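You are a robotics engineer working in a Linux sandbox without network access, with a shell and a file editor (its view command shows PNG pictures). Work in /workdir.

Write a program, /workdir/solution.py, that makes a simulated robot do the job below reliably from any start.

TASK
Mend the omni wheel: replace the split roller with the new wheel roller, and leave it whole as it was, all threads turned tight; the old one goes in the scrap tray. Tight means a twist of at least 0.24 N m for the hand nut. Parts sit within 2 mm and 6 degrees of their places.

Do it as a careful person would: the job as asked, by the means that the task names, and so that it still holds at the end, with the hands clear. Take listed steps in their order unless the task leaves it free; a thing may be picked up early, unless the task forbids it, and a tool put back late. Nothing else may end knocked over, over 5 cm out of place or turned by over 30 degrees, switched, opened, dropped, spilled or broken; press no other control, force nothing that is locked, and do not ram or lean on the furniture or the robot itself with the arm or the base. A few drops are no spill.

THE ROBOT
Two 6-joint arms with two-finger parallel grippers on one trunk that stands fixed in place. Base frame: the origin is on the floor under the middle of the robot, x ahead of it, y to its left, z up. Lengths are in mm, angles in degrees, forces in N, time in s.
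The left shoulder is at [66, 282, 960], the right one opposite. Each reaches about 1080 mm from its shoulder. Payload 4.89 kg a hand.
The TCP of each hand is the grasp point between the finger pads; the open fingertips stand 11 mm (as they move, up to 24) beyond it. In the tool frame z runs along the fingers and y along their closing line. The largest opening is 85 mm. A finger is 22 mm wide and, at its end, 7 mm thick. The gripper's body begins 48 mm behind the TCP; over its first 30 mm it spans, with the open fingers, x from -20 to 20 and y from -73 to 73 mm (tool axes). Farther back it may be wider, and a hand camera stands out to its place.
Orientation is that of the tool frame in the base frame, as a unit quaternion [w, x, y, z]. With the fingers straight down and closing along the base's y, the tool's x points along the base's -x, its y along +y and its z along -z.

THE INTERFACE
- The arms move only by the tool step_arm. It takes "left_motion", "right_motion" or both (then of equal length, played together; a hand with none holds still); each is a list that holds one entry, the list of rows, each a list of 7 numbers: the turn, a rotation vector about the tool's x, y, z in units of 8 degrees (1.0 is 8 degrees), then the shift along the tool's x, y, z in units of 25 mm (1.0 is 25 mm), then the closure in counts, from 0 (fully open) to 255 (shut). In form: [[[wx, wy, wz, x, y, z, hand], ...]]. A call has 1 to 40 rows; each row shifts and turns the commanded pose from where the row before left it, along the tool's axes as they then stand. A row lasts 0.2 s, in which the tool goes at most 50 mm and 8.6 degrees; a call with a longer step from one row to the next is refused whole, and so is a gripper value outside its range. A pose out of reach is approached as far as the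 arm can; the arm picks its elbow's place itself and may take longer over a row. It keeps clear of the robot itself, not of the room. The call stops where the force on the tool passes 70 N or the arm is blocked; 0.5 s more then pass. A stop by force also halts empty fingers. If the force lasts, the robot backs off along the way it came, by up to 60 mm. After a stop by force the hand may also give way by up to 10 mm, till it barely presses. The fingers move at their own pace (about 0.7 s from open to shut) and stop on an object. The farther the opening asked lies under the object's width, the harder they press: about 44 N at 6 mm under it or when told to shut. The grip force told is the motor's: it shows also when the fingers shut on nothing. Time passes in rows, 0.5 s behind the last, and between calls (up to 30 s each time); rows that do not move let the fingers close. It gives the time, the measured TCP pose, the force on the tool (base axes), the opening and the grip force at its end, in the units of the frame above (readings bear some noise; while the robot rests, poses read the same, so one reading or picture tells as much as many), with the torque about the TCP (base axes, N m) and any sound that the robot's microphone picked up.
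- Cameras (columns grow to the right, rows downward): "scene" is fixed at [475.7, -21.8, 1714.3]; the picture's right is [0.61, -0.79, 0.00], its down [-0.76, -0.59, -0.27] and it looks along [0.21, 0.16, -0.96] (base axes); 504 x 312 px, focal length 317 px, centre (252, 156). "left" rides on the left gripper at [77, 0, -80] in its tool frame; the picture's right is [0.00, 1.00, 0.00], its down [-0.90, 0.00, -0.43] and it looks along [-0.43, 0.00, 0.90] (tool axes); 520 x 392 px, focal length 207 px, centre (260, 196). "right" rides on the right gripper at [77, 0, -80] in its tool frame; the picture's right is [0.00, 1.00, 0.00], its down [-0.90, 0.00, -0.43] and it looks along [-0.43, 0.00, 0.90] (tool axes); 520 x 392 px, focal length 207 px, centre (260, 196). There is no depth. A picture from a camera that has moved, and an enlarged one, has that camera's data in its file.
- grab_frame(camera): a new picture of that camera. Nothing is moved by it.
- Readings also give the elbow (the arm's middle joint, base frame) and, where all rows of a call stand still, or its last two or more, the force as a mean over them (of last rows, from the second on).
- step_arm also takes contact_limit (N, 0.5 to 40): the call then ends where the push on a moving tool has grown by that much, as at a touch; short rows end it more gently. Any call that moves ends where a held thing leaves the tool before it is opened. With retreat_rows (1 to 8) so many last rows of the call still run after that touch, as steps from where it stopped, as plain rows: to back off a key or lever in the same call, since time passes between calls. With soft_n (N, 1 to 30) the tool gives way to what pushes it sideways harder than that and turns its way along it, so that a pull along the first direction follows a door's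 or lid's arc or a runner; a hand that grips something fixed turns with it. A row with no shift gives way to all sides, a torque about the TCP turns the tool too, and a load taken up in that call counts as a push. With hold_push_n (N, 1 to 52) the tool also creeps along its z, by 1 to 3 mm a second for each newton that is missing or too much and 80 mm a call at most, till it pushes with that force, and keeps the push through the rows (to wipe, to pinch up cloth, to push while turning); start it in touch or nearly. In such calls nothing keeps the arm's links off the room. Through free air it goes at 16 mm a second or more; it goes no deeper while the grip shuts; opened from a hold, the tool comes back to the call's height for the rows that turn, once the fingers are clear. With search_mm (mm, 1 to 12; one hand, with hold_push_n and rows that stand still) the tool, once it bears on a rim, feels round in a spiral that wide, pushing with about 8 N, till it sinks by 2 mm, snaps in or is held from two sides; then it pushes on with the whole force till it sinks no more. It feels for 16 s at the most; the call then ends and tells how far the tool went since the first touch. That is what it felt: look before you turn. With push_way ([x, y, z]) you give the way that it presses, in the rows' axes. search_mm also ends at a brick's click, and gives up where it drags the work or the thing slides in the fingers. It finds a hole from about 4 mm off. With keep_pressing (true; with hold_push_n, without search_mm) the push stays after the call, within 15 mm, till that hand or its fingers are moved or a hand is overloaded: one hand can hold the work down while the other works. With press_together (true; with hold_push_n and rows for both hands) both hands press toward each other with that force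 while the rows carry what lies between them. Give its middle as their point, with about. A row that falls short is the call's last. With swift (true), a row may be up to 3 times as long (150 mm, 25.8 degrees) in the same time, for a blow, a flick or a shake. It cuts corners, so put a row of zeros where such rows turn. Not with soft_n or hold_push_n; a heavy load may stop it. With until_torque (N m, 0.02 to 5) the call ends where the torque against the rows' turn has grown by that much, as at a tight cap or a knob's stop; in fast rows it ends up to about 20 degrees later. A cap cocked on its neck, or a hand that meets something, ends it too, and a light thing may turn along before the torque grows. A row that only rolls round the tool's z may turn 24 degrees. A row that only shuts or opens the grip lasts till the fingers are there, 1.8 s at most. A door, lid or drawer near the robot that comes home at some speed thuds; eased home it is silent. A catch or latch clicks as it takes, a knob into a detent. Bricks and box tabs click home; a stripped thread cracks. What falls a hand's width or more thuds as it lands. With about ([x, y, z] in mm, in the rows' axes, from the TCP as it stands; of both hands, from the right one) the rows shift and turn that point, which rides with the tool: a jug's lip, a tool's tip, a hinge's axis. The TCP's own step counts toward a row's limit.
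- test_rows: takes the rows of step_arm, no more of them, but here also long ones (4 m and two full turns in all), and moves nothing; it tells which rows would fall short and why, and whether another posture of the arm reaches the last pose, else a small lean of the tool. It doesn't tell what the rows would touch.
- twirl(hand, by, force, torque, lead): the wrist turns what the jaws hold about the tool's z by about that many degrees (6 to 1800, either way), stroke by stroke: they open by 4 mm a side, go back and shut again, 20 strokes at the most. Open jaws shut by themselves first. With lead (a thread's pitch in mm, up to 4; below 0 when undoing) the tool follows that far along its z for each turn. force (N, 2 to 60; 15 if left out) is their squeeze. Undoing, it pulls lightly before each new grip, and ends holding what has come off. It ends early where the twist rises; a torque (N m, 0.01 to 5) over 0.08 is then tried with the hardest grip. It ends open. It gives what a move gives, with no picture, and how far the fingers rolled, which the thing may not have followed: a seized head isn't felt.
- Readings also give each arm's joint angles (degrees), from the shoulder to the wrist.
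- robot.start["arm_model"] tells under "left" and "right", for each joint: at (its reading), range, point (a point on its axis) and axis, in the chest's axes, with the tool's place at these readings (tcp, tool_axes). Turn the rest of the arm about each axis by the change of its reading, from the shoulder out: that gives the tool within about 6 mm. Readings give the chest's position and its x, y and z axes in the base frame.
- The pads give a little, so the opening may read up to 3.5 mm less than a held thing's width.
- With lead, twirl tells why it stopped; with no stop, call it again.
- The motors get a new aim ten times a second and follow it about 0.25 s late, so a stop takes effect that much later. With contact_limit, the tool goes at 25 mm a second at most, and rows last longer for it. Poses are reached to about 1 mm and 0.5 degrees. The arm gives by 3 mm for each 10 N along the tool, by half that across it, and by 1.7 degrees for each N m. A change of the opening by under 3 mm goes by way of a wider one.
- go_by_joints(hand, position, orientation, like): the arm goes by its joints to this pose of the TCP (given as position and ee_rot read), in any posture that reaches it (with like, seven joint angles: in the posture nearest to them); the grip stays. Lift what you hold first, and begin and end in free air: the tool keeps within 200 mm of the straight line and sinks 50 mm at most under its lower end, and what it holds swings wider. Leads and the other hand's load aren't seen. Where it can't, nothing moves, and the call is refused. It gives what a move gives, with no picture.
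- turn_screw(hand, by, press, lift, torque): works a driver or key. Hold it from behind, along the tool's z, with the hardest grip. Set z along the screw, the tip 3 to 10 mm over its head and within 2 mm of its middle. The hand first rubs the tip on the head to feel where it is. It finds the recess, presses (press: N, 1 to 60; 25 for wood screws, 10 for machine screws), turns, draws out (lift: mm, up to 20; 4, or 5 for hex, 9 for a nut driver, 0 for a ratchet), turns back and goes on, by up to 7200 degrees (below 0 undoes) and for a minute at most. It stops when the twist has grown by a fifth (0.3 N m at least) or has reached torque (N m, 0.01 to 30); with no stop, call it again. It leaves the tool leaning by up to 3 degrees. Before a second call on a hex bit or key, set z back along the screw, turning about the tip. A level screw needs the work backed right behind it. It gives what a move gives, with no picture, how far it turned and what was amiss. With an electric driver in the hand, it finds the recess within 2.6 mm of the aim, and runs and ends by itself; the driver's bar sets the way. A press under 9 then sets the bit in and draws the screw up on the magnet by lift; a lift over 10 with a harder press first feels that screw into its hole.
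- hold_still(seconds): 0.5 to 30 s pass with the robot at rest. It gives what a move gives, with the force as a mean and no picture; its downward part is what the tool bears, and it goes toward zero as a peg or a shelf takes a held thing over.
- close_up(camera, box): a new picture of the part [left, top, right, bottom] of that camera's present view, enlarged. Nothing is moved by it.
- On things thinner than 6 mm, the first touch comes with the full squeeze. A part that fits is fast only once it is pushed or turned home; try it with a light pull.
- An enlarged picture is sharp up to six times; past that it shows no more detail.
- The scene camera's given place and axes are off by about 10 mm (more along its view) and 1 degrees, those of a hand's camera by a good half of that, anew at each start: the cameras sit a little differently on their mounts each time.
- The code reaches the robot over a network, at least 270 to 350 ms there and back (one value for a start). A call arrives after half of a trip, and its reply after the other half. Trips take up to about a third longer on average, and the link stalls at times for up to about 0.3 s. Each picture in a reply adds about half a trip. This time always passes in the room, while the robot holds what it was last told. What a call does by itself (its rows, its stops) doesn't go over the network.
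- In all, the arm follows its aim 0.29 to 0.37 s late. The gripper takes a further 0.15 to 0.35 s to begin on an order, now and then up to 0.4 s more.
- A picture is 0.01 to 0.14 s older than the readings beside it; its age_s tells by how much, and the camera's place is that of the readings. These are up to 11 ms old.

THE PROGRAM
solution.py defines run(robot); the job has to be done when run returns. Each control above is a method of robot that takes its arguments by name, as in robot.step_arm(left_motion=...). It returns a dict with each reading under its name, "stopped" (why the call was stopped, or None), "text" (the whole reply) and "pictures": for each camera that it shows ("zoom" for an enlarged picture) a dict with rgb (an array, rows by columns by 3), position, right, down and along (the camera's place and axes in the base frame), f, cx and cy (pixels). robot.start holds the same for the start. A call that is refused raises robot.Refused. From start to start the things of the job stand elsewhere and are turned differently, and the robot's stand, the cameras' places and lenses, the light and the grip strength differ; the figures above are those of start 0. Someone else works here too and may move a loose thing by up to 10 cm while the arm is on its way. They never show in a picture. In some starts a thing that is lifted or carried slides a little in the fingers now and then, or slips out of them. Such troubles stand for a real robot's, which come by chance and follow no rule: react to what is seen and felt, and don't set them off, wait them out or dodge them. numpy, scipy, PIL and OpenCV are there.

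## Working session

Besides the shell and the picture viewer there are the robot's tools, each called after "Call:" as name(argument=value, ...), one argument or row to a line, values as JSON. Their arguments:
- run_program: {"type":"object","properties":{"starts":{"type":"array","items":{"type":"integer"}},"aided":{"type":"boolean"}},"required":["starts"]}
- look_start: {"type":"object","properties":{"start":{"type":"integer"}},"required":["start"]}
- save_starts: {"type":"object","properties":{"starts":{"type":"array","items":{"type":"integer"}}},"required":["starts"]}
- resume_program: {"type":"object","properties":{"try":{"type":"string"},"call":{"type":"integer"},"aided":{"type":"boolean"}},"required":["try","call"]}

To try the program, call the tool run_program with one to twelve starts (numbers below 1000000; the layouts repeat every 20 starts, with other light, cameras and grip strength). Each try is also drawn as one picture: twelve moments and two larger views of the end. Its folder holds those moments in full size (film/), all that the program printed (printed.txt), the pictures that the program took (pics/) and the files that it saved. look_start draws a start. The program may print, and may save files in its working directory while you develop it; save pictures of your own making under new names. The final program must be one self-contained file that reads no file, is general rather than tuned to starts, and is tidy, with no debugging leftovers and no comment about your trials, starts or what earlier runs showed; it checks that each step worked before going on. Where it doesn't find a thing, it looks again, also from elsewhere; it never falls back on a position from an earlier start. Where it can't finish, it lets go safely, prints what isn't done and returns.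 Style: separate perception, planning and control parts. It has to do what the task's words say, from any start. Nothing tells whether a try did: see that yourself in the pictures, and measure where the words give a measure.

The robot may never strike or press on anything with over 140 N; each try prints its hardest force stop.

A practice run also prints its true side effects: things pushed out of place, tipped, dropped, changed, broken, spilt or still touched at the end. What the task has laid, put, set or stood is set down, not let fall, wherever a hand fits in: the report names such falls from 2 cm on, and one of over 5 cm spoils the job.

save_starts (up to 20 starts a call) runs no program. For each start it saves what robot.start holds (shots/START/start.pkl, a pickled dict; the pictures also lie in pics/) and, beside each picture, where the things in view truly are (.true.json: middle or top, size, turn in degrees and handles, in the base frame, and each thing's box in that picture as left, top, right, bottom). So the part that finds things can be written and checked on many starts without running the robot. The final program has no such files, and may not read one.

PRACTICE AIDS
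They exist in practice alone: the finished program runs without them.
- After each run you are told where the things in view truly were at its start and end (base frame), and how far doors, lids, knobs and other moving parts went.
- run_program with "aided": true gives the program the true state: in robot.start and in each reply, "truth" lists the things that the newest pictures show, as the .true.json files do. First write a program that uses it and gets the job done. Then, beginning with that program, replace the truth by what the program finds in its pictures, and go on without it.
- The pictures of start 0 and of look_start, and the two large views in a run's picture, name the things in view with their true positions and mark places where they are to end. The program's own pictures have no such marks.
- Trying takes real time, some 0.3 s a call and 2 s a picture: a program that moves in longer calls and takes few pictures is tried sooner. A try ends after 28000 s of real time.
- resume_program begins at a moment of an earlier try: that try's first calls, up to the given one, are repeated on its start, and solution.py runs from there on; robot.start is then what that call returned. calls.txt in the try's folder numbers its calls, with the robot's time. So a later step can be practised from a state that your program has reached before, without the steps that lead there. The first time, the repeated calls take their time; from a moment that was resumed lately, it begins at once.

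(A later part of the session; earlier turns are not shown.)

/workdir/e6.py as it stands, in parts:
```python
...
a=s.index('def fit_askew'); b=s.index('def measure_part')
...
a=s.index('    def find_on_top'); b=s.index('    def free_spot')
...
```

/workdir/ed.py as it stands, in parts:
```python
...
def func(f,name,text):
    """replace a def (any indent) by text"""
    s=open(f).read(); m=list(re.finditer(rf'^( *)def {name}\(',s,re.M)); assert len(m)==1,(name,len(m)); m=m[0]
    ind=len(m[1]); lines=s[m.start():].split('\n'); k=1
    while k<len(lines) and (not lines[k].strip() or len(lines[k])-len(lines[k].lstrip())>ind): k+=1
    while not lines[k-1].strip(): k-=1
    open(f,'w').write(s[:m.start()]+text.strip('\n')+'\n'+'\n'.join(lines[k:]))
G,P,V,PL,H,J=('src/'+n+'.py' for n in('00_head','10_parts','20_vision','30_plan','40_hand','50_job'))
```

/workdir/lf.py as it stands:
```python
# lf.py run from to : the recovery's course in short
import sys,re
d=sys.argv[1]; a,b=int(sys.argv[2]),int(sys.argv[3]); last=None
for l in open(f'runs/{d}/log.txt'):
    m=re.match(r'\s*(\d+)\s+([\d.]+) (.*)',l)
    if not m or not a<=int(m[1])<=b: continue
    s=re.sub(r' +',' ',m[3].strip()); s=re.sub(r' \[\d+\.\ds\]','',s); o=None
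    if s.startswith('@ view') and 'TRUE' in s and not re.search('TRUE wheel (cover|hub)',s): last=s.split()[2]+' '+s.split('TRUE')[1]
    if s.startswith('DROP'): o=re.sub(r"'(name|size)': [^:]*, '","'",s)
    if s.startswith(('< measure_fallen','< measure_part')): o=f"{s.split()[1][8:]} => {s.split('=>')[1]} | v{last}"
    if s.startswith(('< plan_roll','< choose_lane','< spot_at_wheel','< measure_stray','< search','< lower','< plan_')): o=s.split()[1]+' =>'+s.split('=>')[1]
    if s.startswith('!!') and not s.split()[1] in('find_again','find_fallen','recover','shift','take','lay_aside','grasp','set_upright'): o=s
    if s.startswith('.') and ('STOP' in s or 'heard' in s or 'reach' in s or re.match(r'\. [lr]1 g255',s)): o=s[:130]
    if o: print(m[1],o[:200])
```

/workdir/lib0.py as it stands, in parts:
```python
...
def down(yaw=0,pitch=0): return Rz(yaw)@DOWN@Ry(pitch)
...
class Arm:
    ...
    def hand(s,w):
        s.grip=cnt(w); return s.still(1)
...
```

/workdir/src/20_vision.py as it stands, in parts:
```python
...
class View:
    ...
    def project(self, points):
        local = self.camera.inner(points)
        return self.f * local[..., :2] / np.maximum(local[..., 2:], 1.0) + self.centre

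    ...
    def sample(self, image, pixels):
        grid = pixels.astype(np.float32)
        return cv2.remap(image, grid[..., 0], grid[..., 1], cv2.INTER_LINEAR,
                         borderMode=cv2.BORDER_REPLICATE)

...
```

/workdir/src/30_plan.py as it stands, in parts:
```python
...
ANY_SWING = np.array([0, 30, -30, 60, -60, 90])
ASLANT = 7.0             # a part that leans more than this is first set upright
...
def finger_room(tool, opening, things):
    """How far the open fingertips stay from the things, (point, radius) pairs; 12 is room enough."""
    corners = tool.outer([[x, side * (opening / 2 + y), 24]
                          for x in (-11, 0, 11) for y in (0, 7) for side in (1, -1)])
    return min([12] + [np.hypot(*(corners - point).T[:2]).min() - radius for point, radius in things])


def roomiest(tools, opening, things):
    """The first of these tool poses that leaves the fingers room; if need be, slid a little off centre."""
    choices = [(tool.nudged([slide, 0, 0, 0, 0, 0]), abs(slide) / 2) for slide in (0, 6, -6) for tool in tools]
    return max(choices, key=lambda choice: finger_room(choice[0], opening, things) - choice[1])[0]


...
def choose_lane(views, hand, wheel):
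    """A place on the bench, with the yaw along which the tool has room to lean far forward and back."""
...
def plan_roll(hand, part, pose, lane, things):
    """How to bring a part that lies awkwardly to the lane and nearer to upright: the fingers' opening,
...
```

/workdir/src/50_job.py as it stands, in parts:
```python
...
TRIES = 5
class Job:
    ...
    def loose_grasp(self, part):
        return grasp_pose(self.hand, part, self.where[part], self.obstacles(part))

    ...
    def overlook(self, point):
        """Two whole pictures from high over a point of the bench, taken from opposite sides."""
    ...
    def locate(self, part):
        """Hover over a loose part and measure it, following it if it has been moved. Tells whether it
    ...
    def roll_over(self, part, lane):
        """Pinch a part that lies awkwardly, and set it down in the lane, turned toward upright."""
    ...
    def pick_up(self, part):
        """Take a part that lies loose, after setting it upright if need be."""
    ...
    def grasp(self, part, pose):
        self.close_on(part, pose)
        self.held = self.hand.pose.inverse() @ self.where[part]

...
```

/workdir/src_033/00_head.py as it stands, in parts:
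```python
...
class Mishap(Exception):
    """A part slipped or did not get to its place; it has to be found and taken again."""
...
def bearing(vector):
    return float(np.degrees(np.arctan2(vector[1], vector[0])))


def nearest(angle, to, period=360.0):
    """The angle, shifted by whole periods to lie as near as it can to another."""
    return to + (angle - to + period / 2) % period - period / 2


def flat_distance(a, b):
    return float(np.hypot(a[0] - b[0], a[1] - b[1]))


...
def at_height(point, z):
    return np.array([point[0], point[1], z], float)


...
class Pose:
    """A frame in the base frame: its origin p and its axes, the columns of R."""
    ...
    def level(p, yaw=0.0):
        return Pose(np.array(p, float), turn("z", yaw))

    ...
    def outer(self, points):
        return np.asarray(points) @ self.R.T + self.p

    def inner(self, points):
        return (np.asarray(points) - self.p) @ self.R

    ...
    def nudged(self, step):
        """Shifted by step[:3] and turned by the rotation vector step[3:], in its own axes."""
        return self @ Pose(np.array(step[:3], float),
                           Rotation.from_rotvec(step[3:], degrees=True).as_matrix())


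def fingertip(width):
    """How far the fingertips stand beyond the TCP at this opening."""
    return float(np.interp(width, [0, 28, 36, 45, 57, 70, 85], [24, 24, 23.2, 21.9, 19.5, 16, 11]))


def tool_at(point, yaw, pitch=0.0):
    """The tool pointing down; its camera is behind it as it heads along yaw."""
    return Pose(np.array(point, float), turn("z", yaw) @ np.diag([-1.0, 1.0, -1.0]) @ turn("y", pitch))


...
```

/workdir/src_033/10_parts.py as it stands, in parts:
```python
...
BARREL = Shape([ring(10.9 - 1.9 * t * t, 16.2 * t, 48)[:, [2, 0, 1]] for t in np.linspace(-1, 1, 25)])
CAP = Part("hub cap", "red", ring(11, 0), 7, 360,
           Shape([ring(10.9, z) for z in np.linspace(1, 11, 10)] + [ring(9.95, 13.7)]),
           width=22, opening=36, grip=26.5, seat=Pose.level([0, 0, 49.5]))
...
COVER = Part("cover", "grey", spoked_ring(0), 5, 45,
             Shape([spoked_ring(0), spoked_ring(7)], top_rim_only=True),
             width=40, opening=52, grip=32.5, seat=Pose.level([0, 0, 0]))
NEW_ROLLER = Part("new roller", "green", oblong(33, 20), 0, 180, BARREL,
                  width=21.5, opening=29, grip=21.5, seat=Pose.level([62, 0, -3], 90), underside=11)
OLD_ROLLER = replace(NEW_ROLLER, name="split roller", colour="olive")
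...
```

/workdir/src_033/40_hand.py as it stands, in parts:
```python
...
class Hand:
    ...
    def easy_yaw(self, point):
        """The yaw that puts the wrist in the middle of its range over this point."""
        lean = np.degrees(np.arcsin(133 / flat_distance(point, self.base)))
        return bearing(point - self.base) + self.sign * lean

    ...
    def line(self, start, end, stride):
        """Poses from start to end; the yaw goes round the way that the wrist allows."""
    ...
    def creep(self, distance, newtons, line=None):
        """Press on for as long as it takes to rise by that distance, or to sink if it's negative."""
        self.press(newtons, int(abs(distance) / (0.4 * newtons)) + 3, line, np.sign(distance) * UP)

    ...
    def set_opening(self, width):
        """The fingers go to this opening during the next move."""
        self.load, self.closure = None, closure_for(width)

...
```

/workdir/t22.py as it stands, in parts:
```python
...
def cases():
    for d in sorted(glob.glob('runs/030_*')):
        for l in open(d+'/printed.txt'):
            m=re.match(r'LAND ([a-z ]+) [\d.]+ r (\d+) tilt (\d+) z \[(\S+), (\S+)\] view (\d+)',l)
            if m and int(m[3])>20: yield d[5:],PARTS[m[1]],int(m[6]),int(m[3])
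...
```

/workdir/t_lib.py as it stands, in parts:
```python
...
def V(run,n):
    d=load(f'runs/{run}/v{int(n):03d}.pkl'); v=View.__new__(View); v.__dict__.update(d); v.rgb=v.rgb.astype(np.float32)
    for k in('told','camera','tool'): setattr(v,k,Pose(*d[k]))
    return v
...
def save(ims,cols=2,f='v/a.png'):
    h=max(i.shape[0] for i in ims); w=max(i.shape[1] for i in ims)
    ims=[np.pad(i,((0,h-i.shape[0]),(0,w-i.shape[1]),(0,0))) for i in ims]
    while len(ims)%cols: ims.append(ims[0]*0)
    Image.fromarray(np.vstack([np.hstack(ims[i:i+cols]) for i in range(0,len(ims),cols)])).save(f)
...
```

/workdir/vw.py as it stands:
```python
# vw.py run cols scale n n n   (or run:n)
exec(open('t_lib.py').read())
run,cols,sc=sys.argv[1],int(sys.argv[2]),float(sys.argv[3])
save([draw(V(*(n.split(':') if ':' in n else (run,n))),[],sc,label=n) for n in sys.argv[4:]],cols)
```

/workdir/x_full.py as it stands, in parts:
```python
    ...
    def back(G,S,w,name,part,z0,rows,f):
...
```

```bash
cd /workdir
python lg.py 034_start103 198 236 1 | cut -c1-200 | head -70
```

```text
198 478.7 . l8 g255 {push6} p=[733.6 130.6 797.7] y56.7 F=[ 0. 0. -0.7] Tz=-0.04 w=21.2
198 478.7 > fit_roller new roller
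198 478.7 > bring new roller <[517.8 47.15 764. ] y92.1 t0.0> 28.00
199 483.7 . l20 g161 p=[541.9 57.1 874.5] y-71.9 F=[ 0.1 -0.1 -0.5] Tz=0.02 w=31.4
199 483.7 DROP new roller <[541.9 57.1 874.5] y108.1 t0.5>
200 486.1 . l4 g255 p=[541.5 56.8 874.5] y-71.9 F=[-0.3 -0.2 0.7] Tz=-0.01 w=0.0
200 486.1 !! bring Mishap the new roller is not in the fingers
200 486.1 !! fit_roller Mishap the new roller is not in the fingers
200 486.1 > empty_hands new roller
201 488.1 . l2 g169 p=[541.5 56.8 874.5] y-71.9 F=[ 1. -1.2 0.4] Tz=-0.01 w=28.7
201 488.1 > let_wheel_go
202 488.1 > find_in_wheel new roller
203 492.8 . l16 g169 p=[577.4 49.2 878.9] y2.3 F=[ 0.4 -0.2 0.2] Tz=0.0 w=28.7
204 492.8 @ view 38 [579.76 49.4 772. ] 88 TRUE wheel hub [580.0, 49.0, 789.0] y-133.0 t0
204 492.8 < match_part (view38) new roller <[518.19 46.96 764. ] y-87.9 t0.0> 10 1.00 => (0.00, <[510.9 51.67 764. ] y-123.9 t0.0>)
204 492.8 > find_again new roller
204 492.8 > views_round [580.15 49.2 782. ] 240 125
205 498.0 . l18 g169 p=[582.7 24.1 918.3] y-263.5 F=[0. 0.4 0.4] Tz=-0.03 w=28.7
206 498.0 @ view 39 [580.15 49.2 782. ] 125 TRUE wheel hub [580.0, 49.0, 789.0] y-133.0 t0
207 503.8 . l21 g169 p=[555.8 59.4 918.3] y-23.5 F=[0.6 0.1 0.2] Tz=0.03 w=28.7
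208 503.8 @ view 40 [580.15 49.2 782. ] 125 TRUE wheel hub [580.0, 49.0, 789.0] y-133.0 t0
209 509.5 . l21 g169 p=[601.9 64. 918.1] y-143.6 F=[ 0.7 -0.8 0.2] Tz=0.02 w=28.7
210 509.5 @ view 41 [580.15 49.2 782. ] 125 TRUE wheel hub [580.0, 49.0, 789.0] y-133.0 t0
210 509.5 < views_round => (view39, view40, view41)
210 509.5 < match_part (view39, view40, view41) new roller <[580.15 49.2 778. ] y107.9 t0.0> 70.65 1.50 (([537.92 3.8 764. ], 18), ([582.39 -12.76 764. ], 18), ([625.54 6.97 764. ], 18), ([642.11 51.4
210 509.5 < match_part (view39, view40, view41) new roller <[580.15 49.2 782. ] y107.9 t0.0> 70.65 1.50 (([537.92 3.8 764. ], 18), ([582.39 -12.76 764. ], 18), ([625.54 6.97 764. ], 18), ([642.11 51.4
210 509.5 < match_part (view39, view40, view41) new roller <[580.15 49.2 786. ] y107.9 t0.0> 70.65 1.50 (([537.92 3.8 764. ], 18), ([582.39 -12.76 764. ], 18), ([625.54 6.97 764. ], 18), ([642.11 51.4
210 509.5 < match_part (view39, view40, view41) new roller <[580.15 49.2 790. ] y107.9 t0.0> 70.65 1.50 (([537.92 3.8 764. ], 18), ([582.39 -12.76 764. ], 18), ([625.54 6.97 764. ], 18), ([642.11 51.4
210 509.5 < match_part (view39, view40, view41) new roller <[580.15 49.2 794. ] y107.9 t0.0> 70.65 1.50 (([537.92 3.8 764. ], 18), ([582.39 -12.76 764. ], 18), ([625.54 6.97 764. ], 18), ([642.11 51.4
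210 509.5 < match_part (view39, view40, view41) new roller <[580.15 49.2 798. ] y107.9 t0.0> 70.65 1.50 (([537.92 3.8 764. ], 18), ([582.39 -12.76 764. ], 18), ([625.54 6.97 764. ], 18), ([642.11 51.4
210 509.5 < spot_at_wheel (view39, view40, view41) new roller <[580.15 49.2 767. ] y-177.9 t0.0> 107.86 => <[587.21 95.25 778. ] y107.9 t0.0>
210 509.5 < find_again => <[587.21 95.25 778. ] y107.9 t0.0>
210 509.5 > pick_up new roller
210 509.5 > locate new roller
210 509.5 > obstacles new roller
210 509.5 < obstacles => (([580.15 49.2 767. ], 28.00))
211 514.7 . l16 g169 p=[587.6 95.2 840.9] y-72.0 F=[-0.3 -0.5 0.1] Tz=0.01 w=28.7
212 514.7 @ view 42 [587.21 95.25 778. ] 47.29 TRUE wheel roller [590.0, 91.0, 778.0] y168.0 t112
212 514.7 < match_part (view42) new roller <[587.21 95.25 778. ] y107.9 t0.0> 22 1.00 => (0.70, <[591.91 88.96 778. ] y155.9 t0.0>)
212 514.7 < measure_part view42 new roller <[587.21 95.25 778. ] y107.9 t0.0> 22 => <[590.66 91.21 778. ] y156.4 t0.0>
212 514.7 > obstacles new roller
212 514.7 < obstacles => (([580.15 49.2 767. ], 28.00))
213 518.0 . l8 g169 p=[589.9 91.4 842.3] y-23.7 F=[-0.1 -0.5 0. ] Tz=0.0 w=28.7
214 518.0 @ view 43 [590.66 91.21 778. ] 47.29 TRUE wheel roller [590.0, 91.0, 778.0] y168.0 t112
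214 518.0 < match_part (view43) new roller <[590.66 91.21 778. ] y156.4 t0.0> 22 1.00 => (0.68, <[609.36 91.92 778. ] y-167.6 t0.0>)
214 518.0 < measure_part view43 new roller <[590.66 91.21 778. ] y156.4 t0.0> 22 => <[591.26 91.03 778. ] y166.5 t0.0>
214 518.0 < locate => True
214 518.0 > obstacles new roller
214 518.0 < obstacles => (([580.15 49.2 767. ], 28.00))
214 518.0 > close_on new roller <[591.26 91.03 799.5 ] y166.5 t0.0>
215 520.5 . l4 g169 p=[592.5 91.3 841.7] y-13.6 F=[ 0. 0.1 -0.6] Tz=-0.03 w=28.7
216 523.4 . l9 g169 {'contact_limit': 5} p=[590.8 90.5 805.5] y-13.6 F=[ 0.3 0.8 -0.2] Tz=-0.01 w=28.7 STOP stopped in row 9 (left hand): the force on the tool changed by as much as was asked; the com
216 523.4 !! close_on Mishap something is in the way of the new roller
216 523.4 !! grasp Mishap something is in the way of the new roller
216 523.4 !! pick_up Mishap something is in the way of the new roller
216 523.4 !! take Mishap something is in the way of the new roller
216 523.4 > empty_hands new roller
217 524.8 . l2 g169 p=[590.7 90.4 805.7] y-13.6 F=[0.2 0.8 0.1] Tz=0.0 w=28.7
217 524.8 > let_wheel_go
218 524.8 > find_in_wheel new roller
219 528.1 . l9 g169 p=[577.8 47.6 879.5] y2.1 F=[ 0.1 -0.2 -0.3] Tz=0.03 w=28.7
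220 528.1 @ view 44 [580.15 49.2 772. ] 88 TRUE wheel hub [580.0, 49.0, 789.0] y-133.0 t0
220 528.1 < match_part (view44) new roller <[517.95 47.12 764. ] y-87.9 t0.0> 10 1.00 => (0.00, <[514.65 50.83 764. ] y-123.9 t0.0>)
220 528.1 > find_again new roller
220 528.1 > views_round [579.91 49.37 782. ] 240 125
221 533.4 . l18 g169 p=[582.7 24.4 917.6] y-263.7 F=[ 0.1 -0.5 0.2] Tz=-0.03 w=28.7
222 533.4 @ view 45 [579.91 49.37 782. ] 125 TRUE wheel hub [580.0, 49.0, 789.0] y-133.0 t0
223 539.3 . l21 g169 p=[555.9 59.8 919.4] y-23.3 F=[-1.2 0.2 -0.7] Tz=0.0 w=28.7
224 539.3 @ view 46 [579.91 49.37 782. ] 125 TRUE wheel hub [580.0, 49.0, 789.0] y-133.0 t0
225 545.0 . l21 g169 p=[601.1 65.3 919.3] y-143.6 F=[-0.4 0.1 0.2] Tz=0.01 w=28.7
```

```bash
cd /workdir && python lg.py 034_start111 202 232 0 | cut -c1-200 | head -50; echo ------; python lg.py 034_start107 196 236 0 | cut -c1-200 | head -50; echo -----; python lg.py 034_start110 200 220 0 | cut -c1-200 | head -40
```

```text
202 472.0 > fit_roller new roller
203 474.5 DROP new roller <[598.9 122.8 827.6] y170.8 t0.4>
204 476.7 !! bring Mishap the new roller is not in the fingers
204 476.7 !! fit_roller Mishap the new roller is not in the fingers
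204 476.7 > empty_hands new roller
205 478.6 > let_wheel_go
206 478.6 > find_in_wheel new roller
208 482.2 @ view 38 [651.06 49.41 772.2 ] 88 TRUE wheel hub [651.0, 49.0, 789.0] y-133.0 t0
208 482.2 > find_again new roller
208 482.2 > views_round [651.11 49.42 782.2 ] 240 125
210 487.3 @ view 39 [651.11 49.42 782.2 ] 125 TRUE wheel hub [651.0, 49.0, 789.0] y-133.0 t0
212 493.0 @ view 40 [651.11 49.42 782.2 ] 125 TRUE wheel hub [651.0, 49.0, 789.0] y-133.0 t0
214 498.8 @ view 41 [651.11 49.42 782.2 ] 125 TRUE wheel hub [651.0, 49.0, 789.0] y-133.0 t0
214 498.8 < views_round => (view39, view40, view41)
214 498.8 < spot_at_wheel (view39, view40, view41) new roller <[651.11 49.42 767.2 ] y-178.1 t0.0> 170.78 => None
214 498.8 > search new roller [598.48 123.05 751.2 ]
218 511.3 < search => <[602.18 119.26 757.2 ] y-165.2 t0.0>
218 511.3 > views_round [602.18 119.26 767.2 ] 215 69.29
220 516.2 @ view 44 [602.18 119.26 767.2 ] 69.29 TRUE wheel roller [603.0, 119.0, 751.0] y-144.0 t100
222 521.9 @ view 45 [602.18 119.26 767.2 ] 69.29 TRUE wheel roller [603.0, 119.0, 751.0] y-144.0 t100
224 527.6 @ view 46 [602.18 119.26 767.2 ] 69.29 TRUE wheel roller [603.0, 119.0, 751.0] y-144.0 t100
224 527.6 < views_round => (view44, view45, view46)
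224 527.6 < measure_stray_roller (view44, view45, view46) <[602.18 119.26 757.2 ] y-165.2 t0.0> 740.20 => <[603.32 119.33 751.2 ] y-144.8 t0.0>
224 527.6 < find_again => <[603.32 119.33 751.2 ] y-144.8 t0.0>
224 527.6 > pick_up new roller
224 527.6 > locate new roller
224 527.6 > obstacles new roller
224 527.6 < obstacles => (([651.11 49.42 767.2 ], 70.65), ([510.93 69.32 740.2 ], 11.00), ([671.34 -83.35 740.2 ], 17.85), ([702.28 170.5 740.2 ], 28.00), ([810.94 81.18 740.2 ], 70.65), ([531.99 -59.
226 535.5 @ view 47 [603.32 119.33 751.2 ] 47.29 TRUE wheel roller [603.0, 119.0, 751.0] y-144.0 t100
226 535.5 < measure_part view47 new roller <[603.32 119.33 751.2 ] y-144.8 t0.0> 22 => <[603.05 119.34 751.2 ] y-144.2 t0.0>
226 535.5 < locate => True
226 535.5 > obstacles new roller
226 535.5 < obstacles => (([651.11 49.42 767.2 ], 70.65), ([510.93 69.32 740.2 ], 11.00), ([671.34 -83.35 740.2 ], 17.85), ([702.28 170.5 740.2 ], 28.00), ([810.94 81.18 740.2 ], 70.65), ([531.99 -59.
226 535.5 > close_on new roller <[603.05 119.34 772.7 ] y-144.2 t0.0>
228 539.8 . l9 g169 {'contact_limit': 5} p=[603.5 120.2 797.5] y35.6 F=[0. 0.8 1.1] Tz=-0.03 w=28.7 STOP stopped in row 6 (left hand): the force on the tool changed by as much as was asked; the comman
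228 539.8 !! close_on Mishap something is in the way of the new roller
228 539.8 !! grasp Mishap something is in the way of the new roller
228 539.8 !! pick_up Mishap something is in the way of the new roller
228 539.8 !! take Mishap something is in the way of the new roller
228 539.8 > empty_hands new roller
229 541.1 > let_wheel_go
230 541.1 > find_in_wheel new roller
232 545.0 @ view 48 [651.11 49.42 772.2 ] 88 TRUE wheel hub [651.0, 49.0, 789.0] y-133.0 t0
232 545.0 > find_again new roller
232 545.0 > views_round [651.1 49.44 782.2 ] 240 125
------
196 476.6 DROP new roller <[552.9 13.2 833.2] y91.9 t0.3>
197 478.8 !! bring Mishap the new roller is not in the fingers
197 478.8 !! fit_roller Mishap the new roller is not in the fingers
197 478.8 > empty_hands new roller
198 480.9 > let_wheel_go
199 480.9 > find_in_wheel new roller
201 486.0 @ view 38 [615.38 14.6 771.9 ] 88 TRUE wheel hub [615.0, 14.0, 789.0] y-133.0 t0
201 486.0 < measure_part view38 new roller <[553.23 12.66 763.9 ] y-88.2 t0.0> 10 => <[543.35 16.06 763.9 ] y-46.2 t0.0>
201 486.0 < find_in_wheel => <[543.35 16.06 763.9 ] y-46.2 t0.0>
201 486.0 > pick_up new roller
201 486.0 > locate new roller
201 486.0 > obstacles new roller
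201 486.0 < obstacles => (([615.2 14.63 766.9 ], 70.65), ([742.89 -21.74 739.9 ], 11.00), ([587.64 142.47 739.89], 17.85), ([735.4 66.24 739.9 ], 28.00), ([470.75 -65.16 739.89], 70.65), ([ 620.42 -18
203 490.4 @ view 39 [543.35 16.06 763.9 ] 47.29 TRUE wheel roller [545.0, 16.0, 751.0] y133.0 t60
203 490.4 < measure_part view39 new roller <[543.35 16.06 763.9 ] y-46.2 t0.0> 22 => None
203 490.4 > find_again new roller
203 490.4 > views_round [615.2 14.63 781.9 ] 240 125
205 497.3 @ view 40 [615.2 14.63 781.9 ] 125 TRUE wheel hub [615.0, 14.0, 789.0] y-133.0 t0
207 503.2 @ view 41 [615.2 14.63 781.9 ] 125 TRUE wheel hub [615.0, 14.0, 789.0] y-133.0 t0
209 509.1 @ view 42 [615.2 14.63 781.9 ] 125 TRUE wheel hub [615.0, 14.0, 789.0] y-133.0 t0
209 509.1 < views_round => (view40, view41, view42)
209 509.1 < spot_at_wheel (view40, view41, view42) new roller <[615.2 14.63 766.9 ] y-178.2 t0.0> -46.23 => <[545.76 17.19 777.9 ] y-58.2 t0.0>
209 509.1 < find_again => <[545.76 17.19 777.9 ] y-58.2 t0.0>
209 509.1 > obstacles new roller
209 509.1 < obstacles => (([615.2 14.63 766.9 ], 28.00))
211 514.9 @ view 43 [545.76 17.19 777.9 ] 47.29 TRUE wheel roller [545.0, 16.0, 751.0] y133.0 t60
211 514.9 < measure_part view43 new roller <[545.76 17.19 777.9 ] y-58.2 t0.0> 22 => None
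211 514.9 > find_again new roller
211 514.9 > views_round [615.2 14.63 781.9 ] 240 125
213 521.9 @ view 44 [615.2 14.63 781.9 ] 125 TRUE wheel hub [615.0, 14.0, 789.0] y-133.0 t0
215 527.6 @ view 45 [615.2 14.63 781.9 ] 125 TRUE wheel hub [615.0, 14.0, 789.0] y-133.0 t0
217 533.4 @ view 46 [615.2 14.63 781.9 ] 125 TRUE wheel hub [615.0, 14.0, 789.0] y-133.0 t0
217 533.4 < views_round => (view44, view45, view46)
217 533.4 < spot_at_wheel (view44, view45, view46) new roller <[615.2 14.63 766.9 ] y-178.2 t0.0> -58.23 => <[545.76 15.69 777.9 ] y-46.2 t0.0>
217 533.4 < find_again => <[545.76 15.69 777.9 ] y-46.2 t0.0>
217 533.4 > obstacles new roller
217 533.4 < obstacles => (([615.2 14.63 766.9 ], 28.00))
219 539.7 @ view 47 [545.76 15.69 777.9 ] 47.29 TRUE wheel roller [545.0, 16.0, 751.0] y133.0 t60
219 539.7 < measure_part view47 new roller <[545.76 15.69 777.9 ] y-46.2 t0.0> 22 => None
219 539.7 > find_again new roller
219 539.7 > views_round [615.2 14.63 781.9 ] 240 125
221 546.4 @ view 48 [615.2 14.63 781.9 ] 125 TRUE wheel hub [615.0, 14.0, 789.0] y-133.0 t0
223 552.2 @ view 49 [615.2 14.63 781.9 ] 125 TRUE wheel hub [615.0, 14.0, 789.0] y-133.0 t0
225 557.9 @ view 50 [615.2 14.63 781.9 ] 125 TRUE wheel hub [615.0, 14.0, 789.0] y-133.0 t0
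225 557.9 < views_round => (view48, view49, view50)
225 557.9 < spot_at_wheel (view48, view49, view50) new roller <[615.2 14.63 766.9 ] y-178.2 t0.0> -46.23 => <[545.76 15.69 777.9 ] y-46.2 t0.0>
225 557.9 < find_again => <[545.76 15.69 777.9 ] y-46.2 t0.0>
225 557.9 > obstacles new roller
225 557.9 < obstacles => (([615.2 14.63 766.9 ], 28.00))
227 564.0 @ view 51 [545.76 15.69 777.9 ] 47.29 TRUE wheel roller [545.0, 16.0, 751.0] y133.0 t60
-----
200 464.4 > fit_roller new roller
201 469.0 DROP new roller <[523.3 104.8 875.4] y131.3 t0.7>
202 471.1 !! bring Mishap the new roller is not in the fingers
202 471.1 !! fit_roller Mishap the new roller is not in the fingers
202 471.1 > empty_hands new roller
203 472.9 > let_wheel_go
204 472.9 > find_in_wheel new roller
206 476.9 @ view 38 [544.14 85.05 772.1 ] 88 TRUE wheel hub [544.0, 85.0, 789.0] y-133.0 t0
206 476.9 > find_again new roller
206 476.9 > views_round [543.94 85.03 782.1 ] 240 125
208 481.9 @ view 39 [543.94 85.03 782.1 ] 125 TRUE wheel hub [544.0, 85.0, 789.0] y-133.0 t0
210 487.4 @ view 40 [543.94 85.03 782.1 ] 125 TRUE wheel hub [544.0, 85.0, 789.0] y-133.0 t0
212 493.0 @ view 41 [543.94 85.03 782.1 ] 125 TRUE wheel hub [544.0, 85.0, 789.0] y-133.0 t0
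212 493.0 < views_round => (view39, view40, view41)
212 493.0 < spot_at_wheel (view39, view40, view41) new roller <[543.94 85.03 767.1 ] y-178.4 t0.0> 131.46 => <[546.5 114.59 778.1 ] y167.5 t0.0>
212 493.0 < find_again => <[546.5 114.59 778.1 ] y167.5 t0.0>
212 493.0 > pick_up new roller
212 493.0 > locate new roller
212 493.0 > obstacles new roller
212 493.0 < obstacles => (([543.94 85.03 767.1 ], 28.00))
214 499.6 @ view 42 [546.5 114.59 778.1 ] 47.29 TRUE wheel roller [548.0, 115.0, 778.0] y155.0 t2
214 499.6 < measure_part view42 new roller <[546.5 114.59 778.1 ] y167.5 t0.0> 22 => <[547.53 115.82 778.1 ] y154.4 t0.0>
214 499.6 < locate => True
214 499.6 > obstacles new roller
214 499.6 < obstacles => (([543.94 85.03 767.1 ], 28.00))
214 499.6 > close_on new roller <[547.53 115.82 799.6 ] y154.4 t0.0>
216 503.5 . l9 g169 {'contact_limit': 5} p=[547.1 115.9 833.8] y-25.4 F=[-0.7 0.9 0.2] Tz=0.01 w=29.0 STOP stopped in row 4 (left hand): the force on the tool changed by as much as was asked; the comm
216 503.5 !! close_on Mishap something is in the way of the new roller
216 503.5 !! grasp Mishap something is in the way of the new roller
216 503.5 !! pick_up Mishap something is in the way of the new roller
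216 503.5 !! take Mishap something is in the way of the new roller
216 503.5 > empty_hands new roller
217 504.8 > let_wheel_go
218 504.8 > find_in_wheel new roller
220 508.3 @ view 43 [543.94 85.03 772.1 ] 88 TRUE wheel hub [545.0, 85.0, 789.0] y-133.0 t0
220 508.3 > find_again new roller
220 508.3 > views_round [544.2 84.93 782.1 ] 240 125
```

```bash
cd /workdir && python vw.py 034_start103 4 0.75 39 43 034_start110:39 034_start110:42 034_start111:44 034_start111:47 034_start107:38 034_start107:41 && echo done
```

```text
done
```

View /workdir/v/a.png

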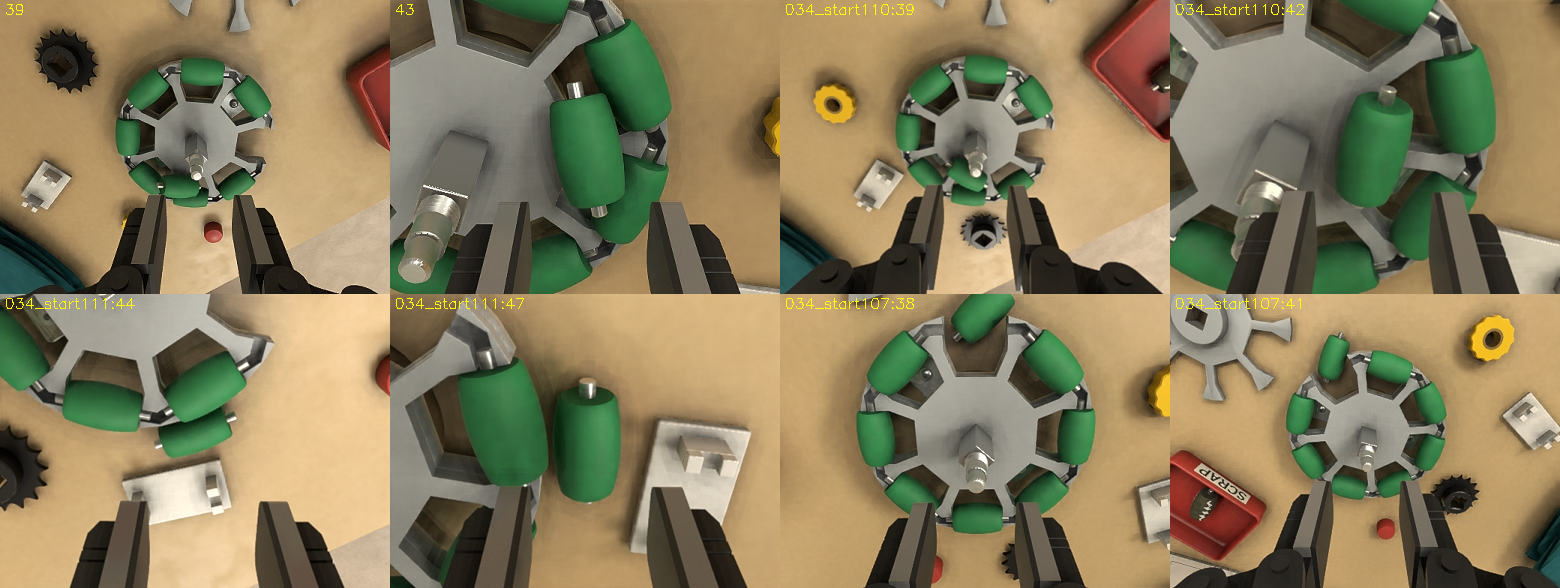

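```bash
cd /workdir && for r in 018 019 020 021 022 023 024; do grep -H "looking for it" runs/${r}_*/printed.txt 2>/dev/null | sed 's/\/printed.txt//' ; done; echo; python ev.py 034 | sed 's/[0-9]*:!![a-z_]* [a-zA-Z ]*new roller[a-z '"'"']*| //g' | cut -c1-420; python lg.py 034_start102 124 136 1 | cut -c1-220
```

```text
runs/019_start8:the hub cap is not in the fingers; looking for it
runs/020_start36:the helping hand is not on the cover; looking for it
runs/021_start44:the split roller sticks to the wheel; looking for it
runs/021_start48:the split roller sticks to the wheel; looking for it
runs/021_start48:the split roller sticks to the wheel; looking for it
runs/021_start53:the split roller sticks to the wheel; looking for it
runs/021_start56:the hand nut is not in the fingers; looking for it

start100 T=0.07 185:!!bring the split roller is not in the fingers | 200:!!bring the new roller is not in the fingers
start101 T=0.04 185:!!bring the split roller is not in the fingers | 219:SLID wheel roller [-1.3 -0.6 25. ] t25 | 220:SLID wheel roller [-1.3 -0.6 25. ] t25 | 221:short new roller 10.81 | 225:SLID wheel roller [-2.1 -0.5 25.5] t25 | 226:SLID wheel roller [-2.1 -0.5 25.5] t25 | 227:short new roller 11.01 | 231:SLID wheel roller [-1.8  0.4 24.8] t25 | 232:SLID wheel roller [-1.8  0.4 24.8] t25 | 233:short new roller 10
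start102 T=0.07 131:!!bring the hand nut is not in the fingers | 153:notseen hand nut | 153:notseen hand nut | 155:notseen hand nut | 171:notseen hand nut | 171:notseen hand nut | 236:!!bring the split roller is not in the fingers | 251:!!bring the new roller is not in the fingers
start103 T=0.07 187:!!bring the split roller is not in the fingers | 274:!!shift the new roller keeps getting away
start104 T=0.05 184:!!bring the split roller is not in the fingers | 196:heard thud | 197:!!bring the new roller is not in the fingers
start105 T=0.07 54:short hub cap -1.4 | 145:short sprocket -1.21 | 182:!!bring the split roller is not in the fingers | 197:!!bring the new roller is not in the fingers
start106 T=0.07 190:!!bring the split roller is not in the fingers | 204:heard thud | 205:!!bring the new roller is not in the fingers
start107 T=0.06 182:!!bring the split roller is not in the fingers | 203:notseen new roller | 211:notseen new roller | 219:notseen new roller | 227:notseen new roller | 239:notseen new roller | 247:notseen new roller | 255:notseen new roller | 263:notseen new roller | 275:notseen new roller | 283:notseen new roller | 291:notseen new roller | 299:notseen new roller | 311:notseen new roller | 319:notseen new roller | 3
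start108 T=0.06 187:!!bring the split roller is not in the fingers | 216:SLID wheel roller [-1.6  0.1 14.2] t69 | 216:seen new roller d[-0.4 -0.2  8.2] t9.2 | 218:SLID wheel roller [-1.1  0.2 14.9] t69 | 219:SLID wheel roller [-1.1  0.2 14.9] t69 | 221:short new roller 10.76 | 225:SLID wheel roller [-1.3 -0.2 14.7] t69 | 226:SLID wheel roller [-1.3 -0.2 14.7] t69 | 227:short new roller 10.51 | 231:SLID wheel roller [
start109 T=0.06 195:!!bring the split roller is not in the fingers | 237:SLID wheel roller [-1.2 -0.3 18.2] t80 | 237:seen new roller d[-0.   0.1  3.6] t19.0 | 239:SLID wheel roller [-1.   0.  17.7] t79 | 240:SLID wheel roller [-1.   0.  17.7] t79 | 241:short new roller 10.99 | 245:SLID wheel roller [-0.8 -0.1 17.6] t79 | 246:SLID wheel roller [-0.8 -0.1 17.6] t79 | 247:short new roller 11.49 | 251:SLID wheel roller 
start110 T=0.07 188:!!bring the split roller is not in the fingers | 268:!!shift the new roller keeps getting away
start111 T=0.09 191:!!bring the split roller is not in the fingers | 324:!!shift the new roller keeps getting away
125 278.0 . l1 g255 p=[580.5 49.3 837.8] y-179.5 F=[-0.3 1. 2.9] Tz=0.01 w=34.7
126 282.0 . l14 g255 {push2} p=[580.1 49.1 838.1] y-239.3 F=[ 0.8 -2.4 1.8] Tz=0.01 w=34.7
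126 282.0 < turn_nut => 0.30
126 282.0 > comes_away
127 283.7 . l4 g255 {push1} p=[580.2 49.2 838.1] y-239.6 F=[-0.1 -0.6 2.6] Tz=0.0 w=34.7
128 286.6 . l10 g255 {push2} p=[580.3 49.2 846.4] y-239.6 F=[-0.3 0.2 0.2] Tz=-0.01 w=34.7
128 286.6 < comes_away => True
129 288.5 . l5 g255 {push6} p=[580.6 49.4 858.2] y-239.6 F=[-0.8 0.6 0.2] Tz=-0.05 w=34.7
130 290.1 . l4 g255 {push6} p=[580.1 49.5 867.8] y-239.6 F=[-0.7 -0.2 -0.6] Tz=-0.05 w=34.7
130 290.1 > set_down [448.16 9.4 740. ] hand nut
130 290.1 > bring hand nut <[448.16 9.4 740. ] y-48.0 t0.0> 22
131 297.0 . l27 g255 p=[449.8 9.7 787.8] y-32.6 F=[-0.1 -0.1 0.6] Tz=0.02 w=0.0 STOP stopped in row 27 (left hand): the held thing left the tool; the commanded pose is now the measured one
131 297.0 !! bring Mishap the hand nut is not in the fingers
131 297.0 !! set_down Mishap the hand nut is not in the fingers
131 297.0 > empty_hands hand nut
132 298.9 . l2 g112 p=[449.8 9.7 787.8] y-32.6 F=[ 0.1 -0.4 -0.5] Tz=0.0 w=48.1
132 298.9 > let_wheel_go
133 298.9 > find_in_wheel hand nut
134 302.6 . l12 g112 p=[575.1 52.7 880.8] y-23.4 F=[-0.3 0. 0.2] Tz=0.02 w=48.1
135 302.6 @ view 22 [580.39 49.45 772. ] 88 TRUE wheel cover [580.0, 50.0, 776.0] y-133.0 t0
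135 302.6 < measure_on_shaft view22 hand nut <[580.08 49.5 801. ] y-177.9 t0.0> => None
136 307.0 . l13 g112 p=[582. 44.4 876.9] y66.6 F=[0. 0.6 0.7] Tz=0.02 w=48.1
```

```bash
cd /workdir && python lf.py 034_start102 131 185; echo; python ev.py 034 | grep -E "start(101|108|109)" | tr '|' '\n' | grep -v SLID | tr '\n' '|' | cut -c1-2000
```

```text
131 . l27 g255 p=[449.8 9.7 787.8] y-32.6 F=[-0.1 -0.1 0.6] Tz=0.02 w=0.0 STOP stopped in row 27 (left hand): the held thing left the 
131 !! bring Mishap the hand nut is not in the fingers
131 !! set_down Mishap the hand nut is not in the fingers
143 spot_at_wheel => None
147 search => <[449.92 9.69 740. ] y-47.6 t0.0>
153 part =>  <[450.34 10.25 740. ] y-47.8 t0.0> | v31  hand nut [450.0, 10.0, 747.0] y-48.0 t0
153 part =>  None | v31  hand nut [450.0, 10.0, 747.0] y-48.0 t0
153 part =>  <[450.66 9.89 740. ] y-47.8 t0.0> | v31  hand nut [450.0, 10.0, 747.0] y-48.0 t0
153 part =>  None | v31  hand nut [450.0, 10.0, 747.0] y-48.0 t0
153 fallen =>  <[450.47 10.09 739.71] y-47.7 t0.7> | v31  hand nut [450.0, 10.0, 747.0] y-48.0 t0
155 part =>  None | v32  hand nut [401.0, 39.0, 747.0] y-51.0 t0
161 spot_at_wheel => None
165 search => <[400.62 37.74 740. ] y-47.7 t0.0>
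171 part =>  <[401.45 38.88 740. ] y-50.4 t0.0> | v40  hand nut [401.0, 39.0, 747.0] y-51.0 t0
171 part =>  None | v40  hand nut [401.0, 39.0, 747.0] y-51.0 t0
171 part =>  <[401.61 38.5 740. ] y-50.3 t0.0> | v40  hand nut [401.0, 39.0, 747.0] y-51.0 t0
171 part =>  None | v40  hand nut [401.0, 39.0, 747.0] y-51.0 t0
171 fallen =>  <[401.53 38.76 739.71] y-50.2 t0.8> | v40  hand nut [401.0, 39.0, 747.0] y-51.0 t0
173 part =>  <[401.57 38.6 739.71] y-50.1 t0.8> | v41  hand nut [401.0, 39.0, 747.0] y-51.0 t0
177 . l1 g255 p=[402. 38.7 766.4] y-35.2 F=[0.4 0.4 2.3] Tz=0.0 w=35.1
181 lower => -0.18
185 part =>  <[448.29 8.99 740. ] y-48.2 t0.0> | v43  hand nut [448.0, 9.0, 747.0] y-48.0 t0

start101 T=0.04 185:!!bring the split roller is not in the fingers | 198:!!bring the new roller is not in the fingers | 221:short new roller 10.81 | 227:short new roller 11.01 | 233:short new roller 10.51 | 239:short new roller 10.82 | 245:short new roller 11.52 | 249:seen new roller d[ 0.3 -0.6 -1.4] t4.2 | 255:short new roller 3.49 | 264:notseen cover | 280:notseen cover | 280:notseen cover|start108 T=0.06 187:!!bring the split roller is not in the fingers | 202:!!bring the new roller is not in the fingers | 216:seen new roller d[-0.4 -0.2  8.2] t9.2 | 221:short new roller 10.76 | 227:short new roller 10.51 | 233:short new roller 2.91|start109 T=0.06 195:!!bring the split roller is not in the fingers | 208:!!bring the new roller is not in the fingers | 237:seen new roller d[-0.   0.1  3.6] t19.0 | 241:short new roller 10.99 | 247:short new roller 11.49 |
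```

```bash
cd /workdir && python lg.py 034_start101 200 228 0 | grep -v -E "obstacles|views_round|match_part" | cut -c1-190 | head -40; echo; python lg.py 034_start108 204 222 0 | grep -v -E "obstacles|views_round|match_part" | cut -c1-190 | head -40
```

```text
200 489.3 > find_in_wheel new roller
202 492.9 @ view 38 [685.99 14.43 772.3 ] 88 TRUE wheel hub [686.0, 14.0, 789.0] y-133.0 t0
202 492.9 > find_again new roller
204 498.2 @ view 39 [685.92 14.41 782.3 ] 125 TRUE wheel hub [686.0, 14.0, 789.0] y-133.0 t0
206 504.0 @ view 40 [685.92 14.41 782.3 ] 125 TRUE wheel hub [686.0, 14.0, 789.0] y-133.0 t0
208 509.9 @ view 41 [685.92 14.41 782.3 ] 125 TRUE wheel hub [686.0, 14.0, 789.0] y-133.0 t0
208 509.9 < spot_at_wheel (view39, view40, view41) new roller <[685.92 14.41 767.3 ] y-178.3 t0.0> 154.07 => <[734.98 -2.54 782.3 ] y142.1 t0.0>
208 509.9 < find_again => <[734.98 -2.54 782.3 ] y142.1 t0.0>
208 509.9 > pick_up new roller
208 509.9 > locate new roller
210 516.2 @ view 42 [734.98 -2.54 782.3 ] 47.29 TRUE wheel roller [735.0, -3.0, 779.0] y147.0 t27
210 516.2 < measure_part view42 new roller <[734.98 -2.54 782.3 ] y142.1 t0.0> 22 => <[733.53 -1.64 782.3 ] y145.6 t0.0>
210 516.2 < locate => True
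210 516.2 > close_on new roller <[733.53 -1.64 803.8 ] y145.6 t0.0>
217 529.1 > fit_roller new roller
219 533.3 < measure_held view43 new roller <[623.89 12.21 792.3 ] y91.6 t0.1> => <[625.01 12. 791.51] y91.9 t0.1>
221 542.4 < lower => 10.81
225 548.0 < measure_held view45 new roller <[623.91 10.7 793.01] y91.9 t0.1> => <[623.73 10.62 793.01] y91.8 t0.1>
227 557.4 < lower => 11.01

204 486.0 > find_in_wheel new roller
206 490.9 @ view 39 [615.35 84.66 771.9 ] 88 TRUE wheel hub [615.0, 85.0, 789.0] y-133.0 t0
206 490.9 < measure_part view39 new roller <[553.19 82.87 763.9 ] y-88.2 t0.0> 10 => <[551.49 84.04 763.9 ] y-93.1 t0.0>
206 490.9 < find_in_wheel => <[551.49 84.04 763.9 ] y-93.1 t0.0>
206 490.9 > find_in_wheel new roller
208 493.1 @ view 40 [615.16 84.82 771.9 ] 88 TRUE wheel hub [615.0, 85.0, 789.0] y-133.0 t0
208 493.1 < measure_part view40 new roller <[553.32 82.88 763.9 ] y-88.2 t0.0> 10 => <[551.11 84.11 763.9 ] y-96.3 t0.0>
208 493.1 < find_in_wheel => <[551.11 84.11 763.9 ] y-96.3 t0.0>
208 493.1 > close_on new roller <[551.11 84.11 785.4 ] y83.7 t0.0>
214 509.5 > fit_roller new roller
216 511.1 < measure_held view41 new roller <[553.29 82.33 791.5 ] y-88.5 t0.1> => <[552.9 82.15 799.67] y-87.7 t9.2>
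218 513.9 < measure_held view42 new roller <[552.77 83.37 792.47] y-88.0 t0.3> => <[552.85 83.96 792.47] y-88.1 t0.3>
221 527.2 < lower => 10.76
```

```bash
cd /workdir && cat > e13.py <<'EOF'
from ed import *
func(PL, 'plan_roll', '''def plan_roll(hand, part, pose, lane, things):
    """How to bring a part that lies awkwardly to the lane and nearer to upright: the fingers' opening,
    and the tool's poses as it takes the part and as it sets it down.

    The fingers close across the slope and then lean forward. A part that is hemmed in is only moved, a
    roller by its pins. So is one that lies upside down, until in the lane they can take it leaning back.
    """
    opening = {COVER: COVER.opening, NEW_ROLLER: 54, OLD_ROLLER: 54}.get(part, 2 * part.radius + 12)
    middle = pose.outer([0, 0, 16 if part is COVER else part.waist])
    tip, easy = at_height(middle, max(middle[2] - 4.5, lane.p[2] + 2)), hand.easy_yaw(middle)

    def pinch(yaws, pitch=0):
        from_tip = [pitch / 4, 0, -fingertip(opening - 13), 0, 0, 0]
        return roomiest([tool_at(tip, yaw, pitch).nudged(from_tip) for yaw in yaws], opening, things)

    across = pinch([easy + np.clip(nearest(bearing(-pose.R[:, 2]) - easy, 0), -165, 165)])
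    if part.shape is BARREL:
        pick, pitch = pinch([nearest(pose.yaw + 90, easy, 180)]), 0
    elif pose.tilt > 165 and flat_distance(middle, lane.p) < 40:
        pick, pitch = pinch([lane.yaw], -40), 50 if part is CAP else 65     # the top-heavy cap topples back
    elif ASLANT < pose.tilt <= 165 and finger_room(across, opening, things) > 0:
        pick, pitch = across, min(pose.tilt, 65)
    else:
        pick, pitch = pinch(easy + ANY_SWING), 0
    return opening, pick, tool_at(lane.p, lane.yaw, pitch).nudged([*-pick.inner(middle), 0, 0, 0])
''')
func(J, 'pick_up', '''    def pick_up(self, part):
        """Take a part that lies loose, after setting it upright or in the open if need be."""
        lane = None
        for _ in range(2 * TRIES):
            self.hand.set_opening(part.opening)
            located, roller = self.locate(part), part.shape is BARREL
            if located and not (roller and self.clutter):
                self.grasp(part, self.loose_grasp(part))
                return self.hand.creep(12, 6)
            if roller and not located:
                break
            lane = lane or choose_lane(self.overlook(self.hub.p), self.hand, self.wheel_foot)
            self.roll_over(part, lane)
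        raise Mishap(f"the {part.name} doesn't lie so that it can be taken")
''')
EOF
python e13.py
python - <<'EOF'
import pickle, numpy as np, sys
sys.path.insert(0,'.')
exec(open('src/00_head.py').read()); exec(open('src/10_parts.py').read()); exec(open('src/20_vision.py').read())
import t_lib
print(open('t_lib.py').read()[:900])
EOF
```

```text
import sys,pickle,time,glob,os,re
from PIL import Image
exec(''.join(open(f).read() for f in sorted(glob.glob('src/[0-3]*.py'))))
np.set_printoptions(suppress=True,precision=2,linewidth=200)
PARTS={p.name:p for p in (CAP,NUT,SPROCKET,COVER,NEW_ROLLER,OLD_ROLLER,HUB,TRAY)}
def load(f): return pickle.load(open(f,'rb'))
def V(run,n):
    d=load(f'runs/{run}/v{int(n):03d}.pkl'); v=View.__new__(View); v.__dict__.update(d); v.rgb=v.rgb.astype(np.float32)
    for k in('told','camera','tool'): setattr(v,k,Pose(*d[k]))
    return v
def draw(view,items,sc=2,reach=.5,label=''):
    im=cv2.resize(np.clip(view.rgb,0,255).astype(np.uint8),None,fx=sc,fy=sc,interpolation=cv2.INTER_CUBIC)
    for part,pose in items:
        e=find_edges(view,part,pose,reach); ms=e.misses(view,pose)
        pts=part.shape.outline(pose.inner(view.camera.p))[0]; pts=pose.outer(pts); pts=pts[view.sees(pts)]
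        for u in 
```

```bash
cd /workdir && cat > t32.py <<'EOF'
from t_lib import *
v=V('034_start111',47)
pose=Pose.level([603.05,119.34,751.2],-144.2)
# rectify round the roller at its axis height
s=np.arange(-35,35,0.1); x,y=np.meshgrid(s,np.arange(-20,20,0.1))
ims=[]
for n in (44,45,46,47):
    v=V('034_start111',n)
    im=v.sample(v.rgb,v.project(pose.outer(np.stack([x,y,0*x],-1)))).clip(0,255).astype(np.uint8).copy()
    for k in (-25,-20,20,25): cv2.line(im,(int((k+35)*10),0),(int((k+35)*10),60),(255,0,0),1); cv2.line(im,(int((k+35)*10),340),(int((k+35)*10),400),(255,0,0),1)
    ims.append(im)
Image.fromarray(np.vstack([np.hstack(ims[:2]),np.hstack(ims[2:])])).resize((980,560)).save('v/a.png')
EOF
python t32.py
```

```text
(no output)
```

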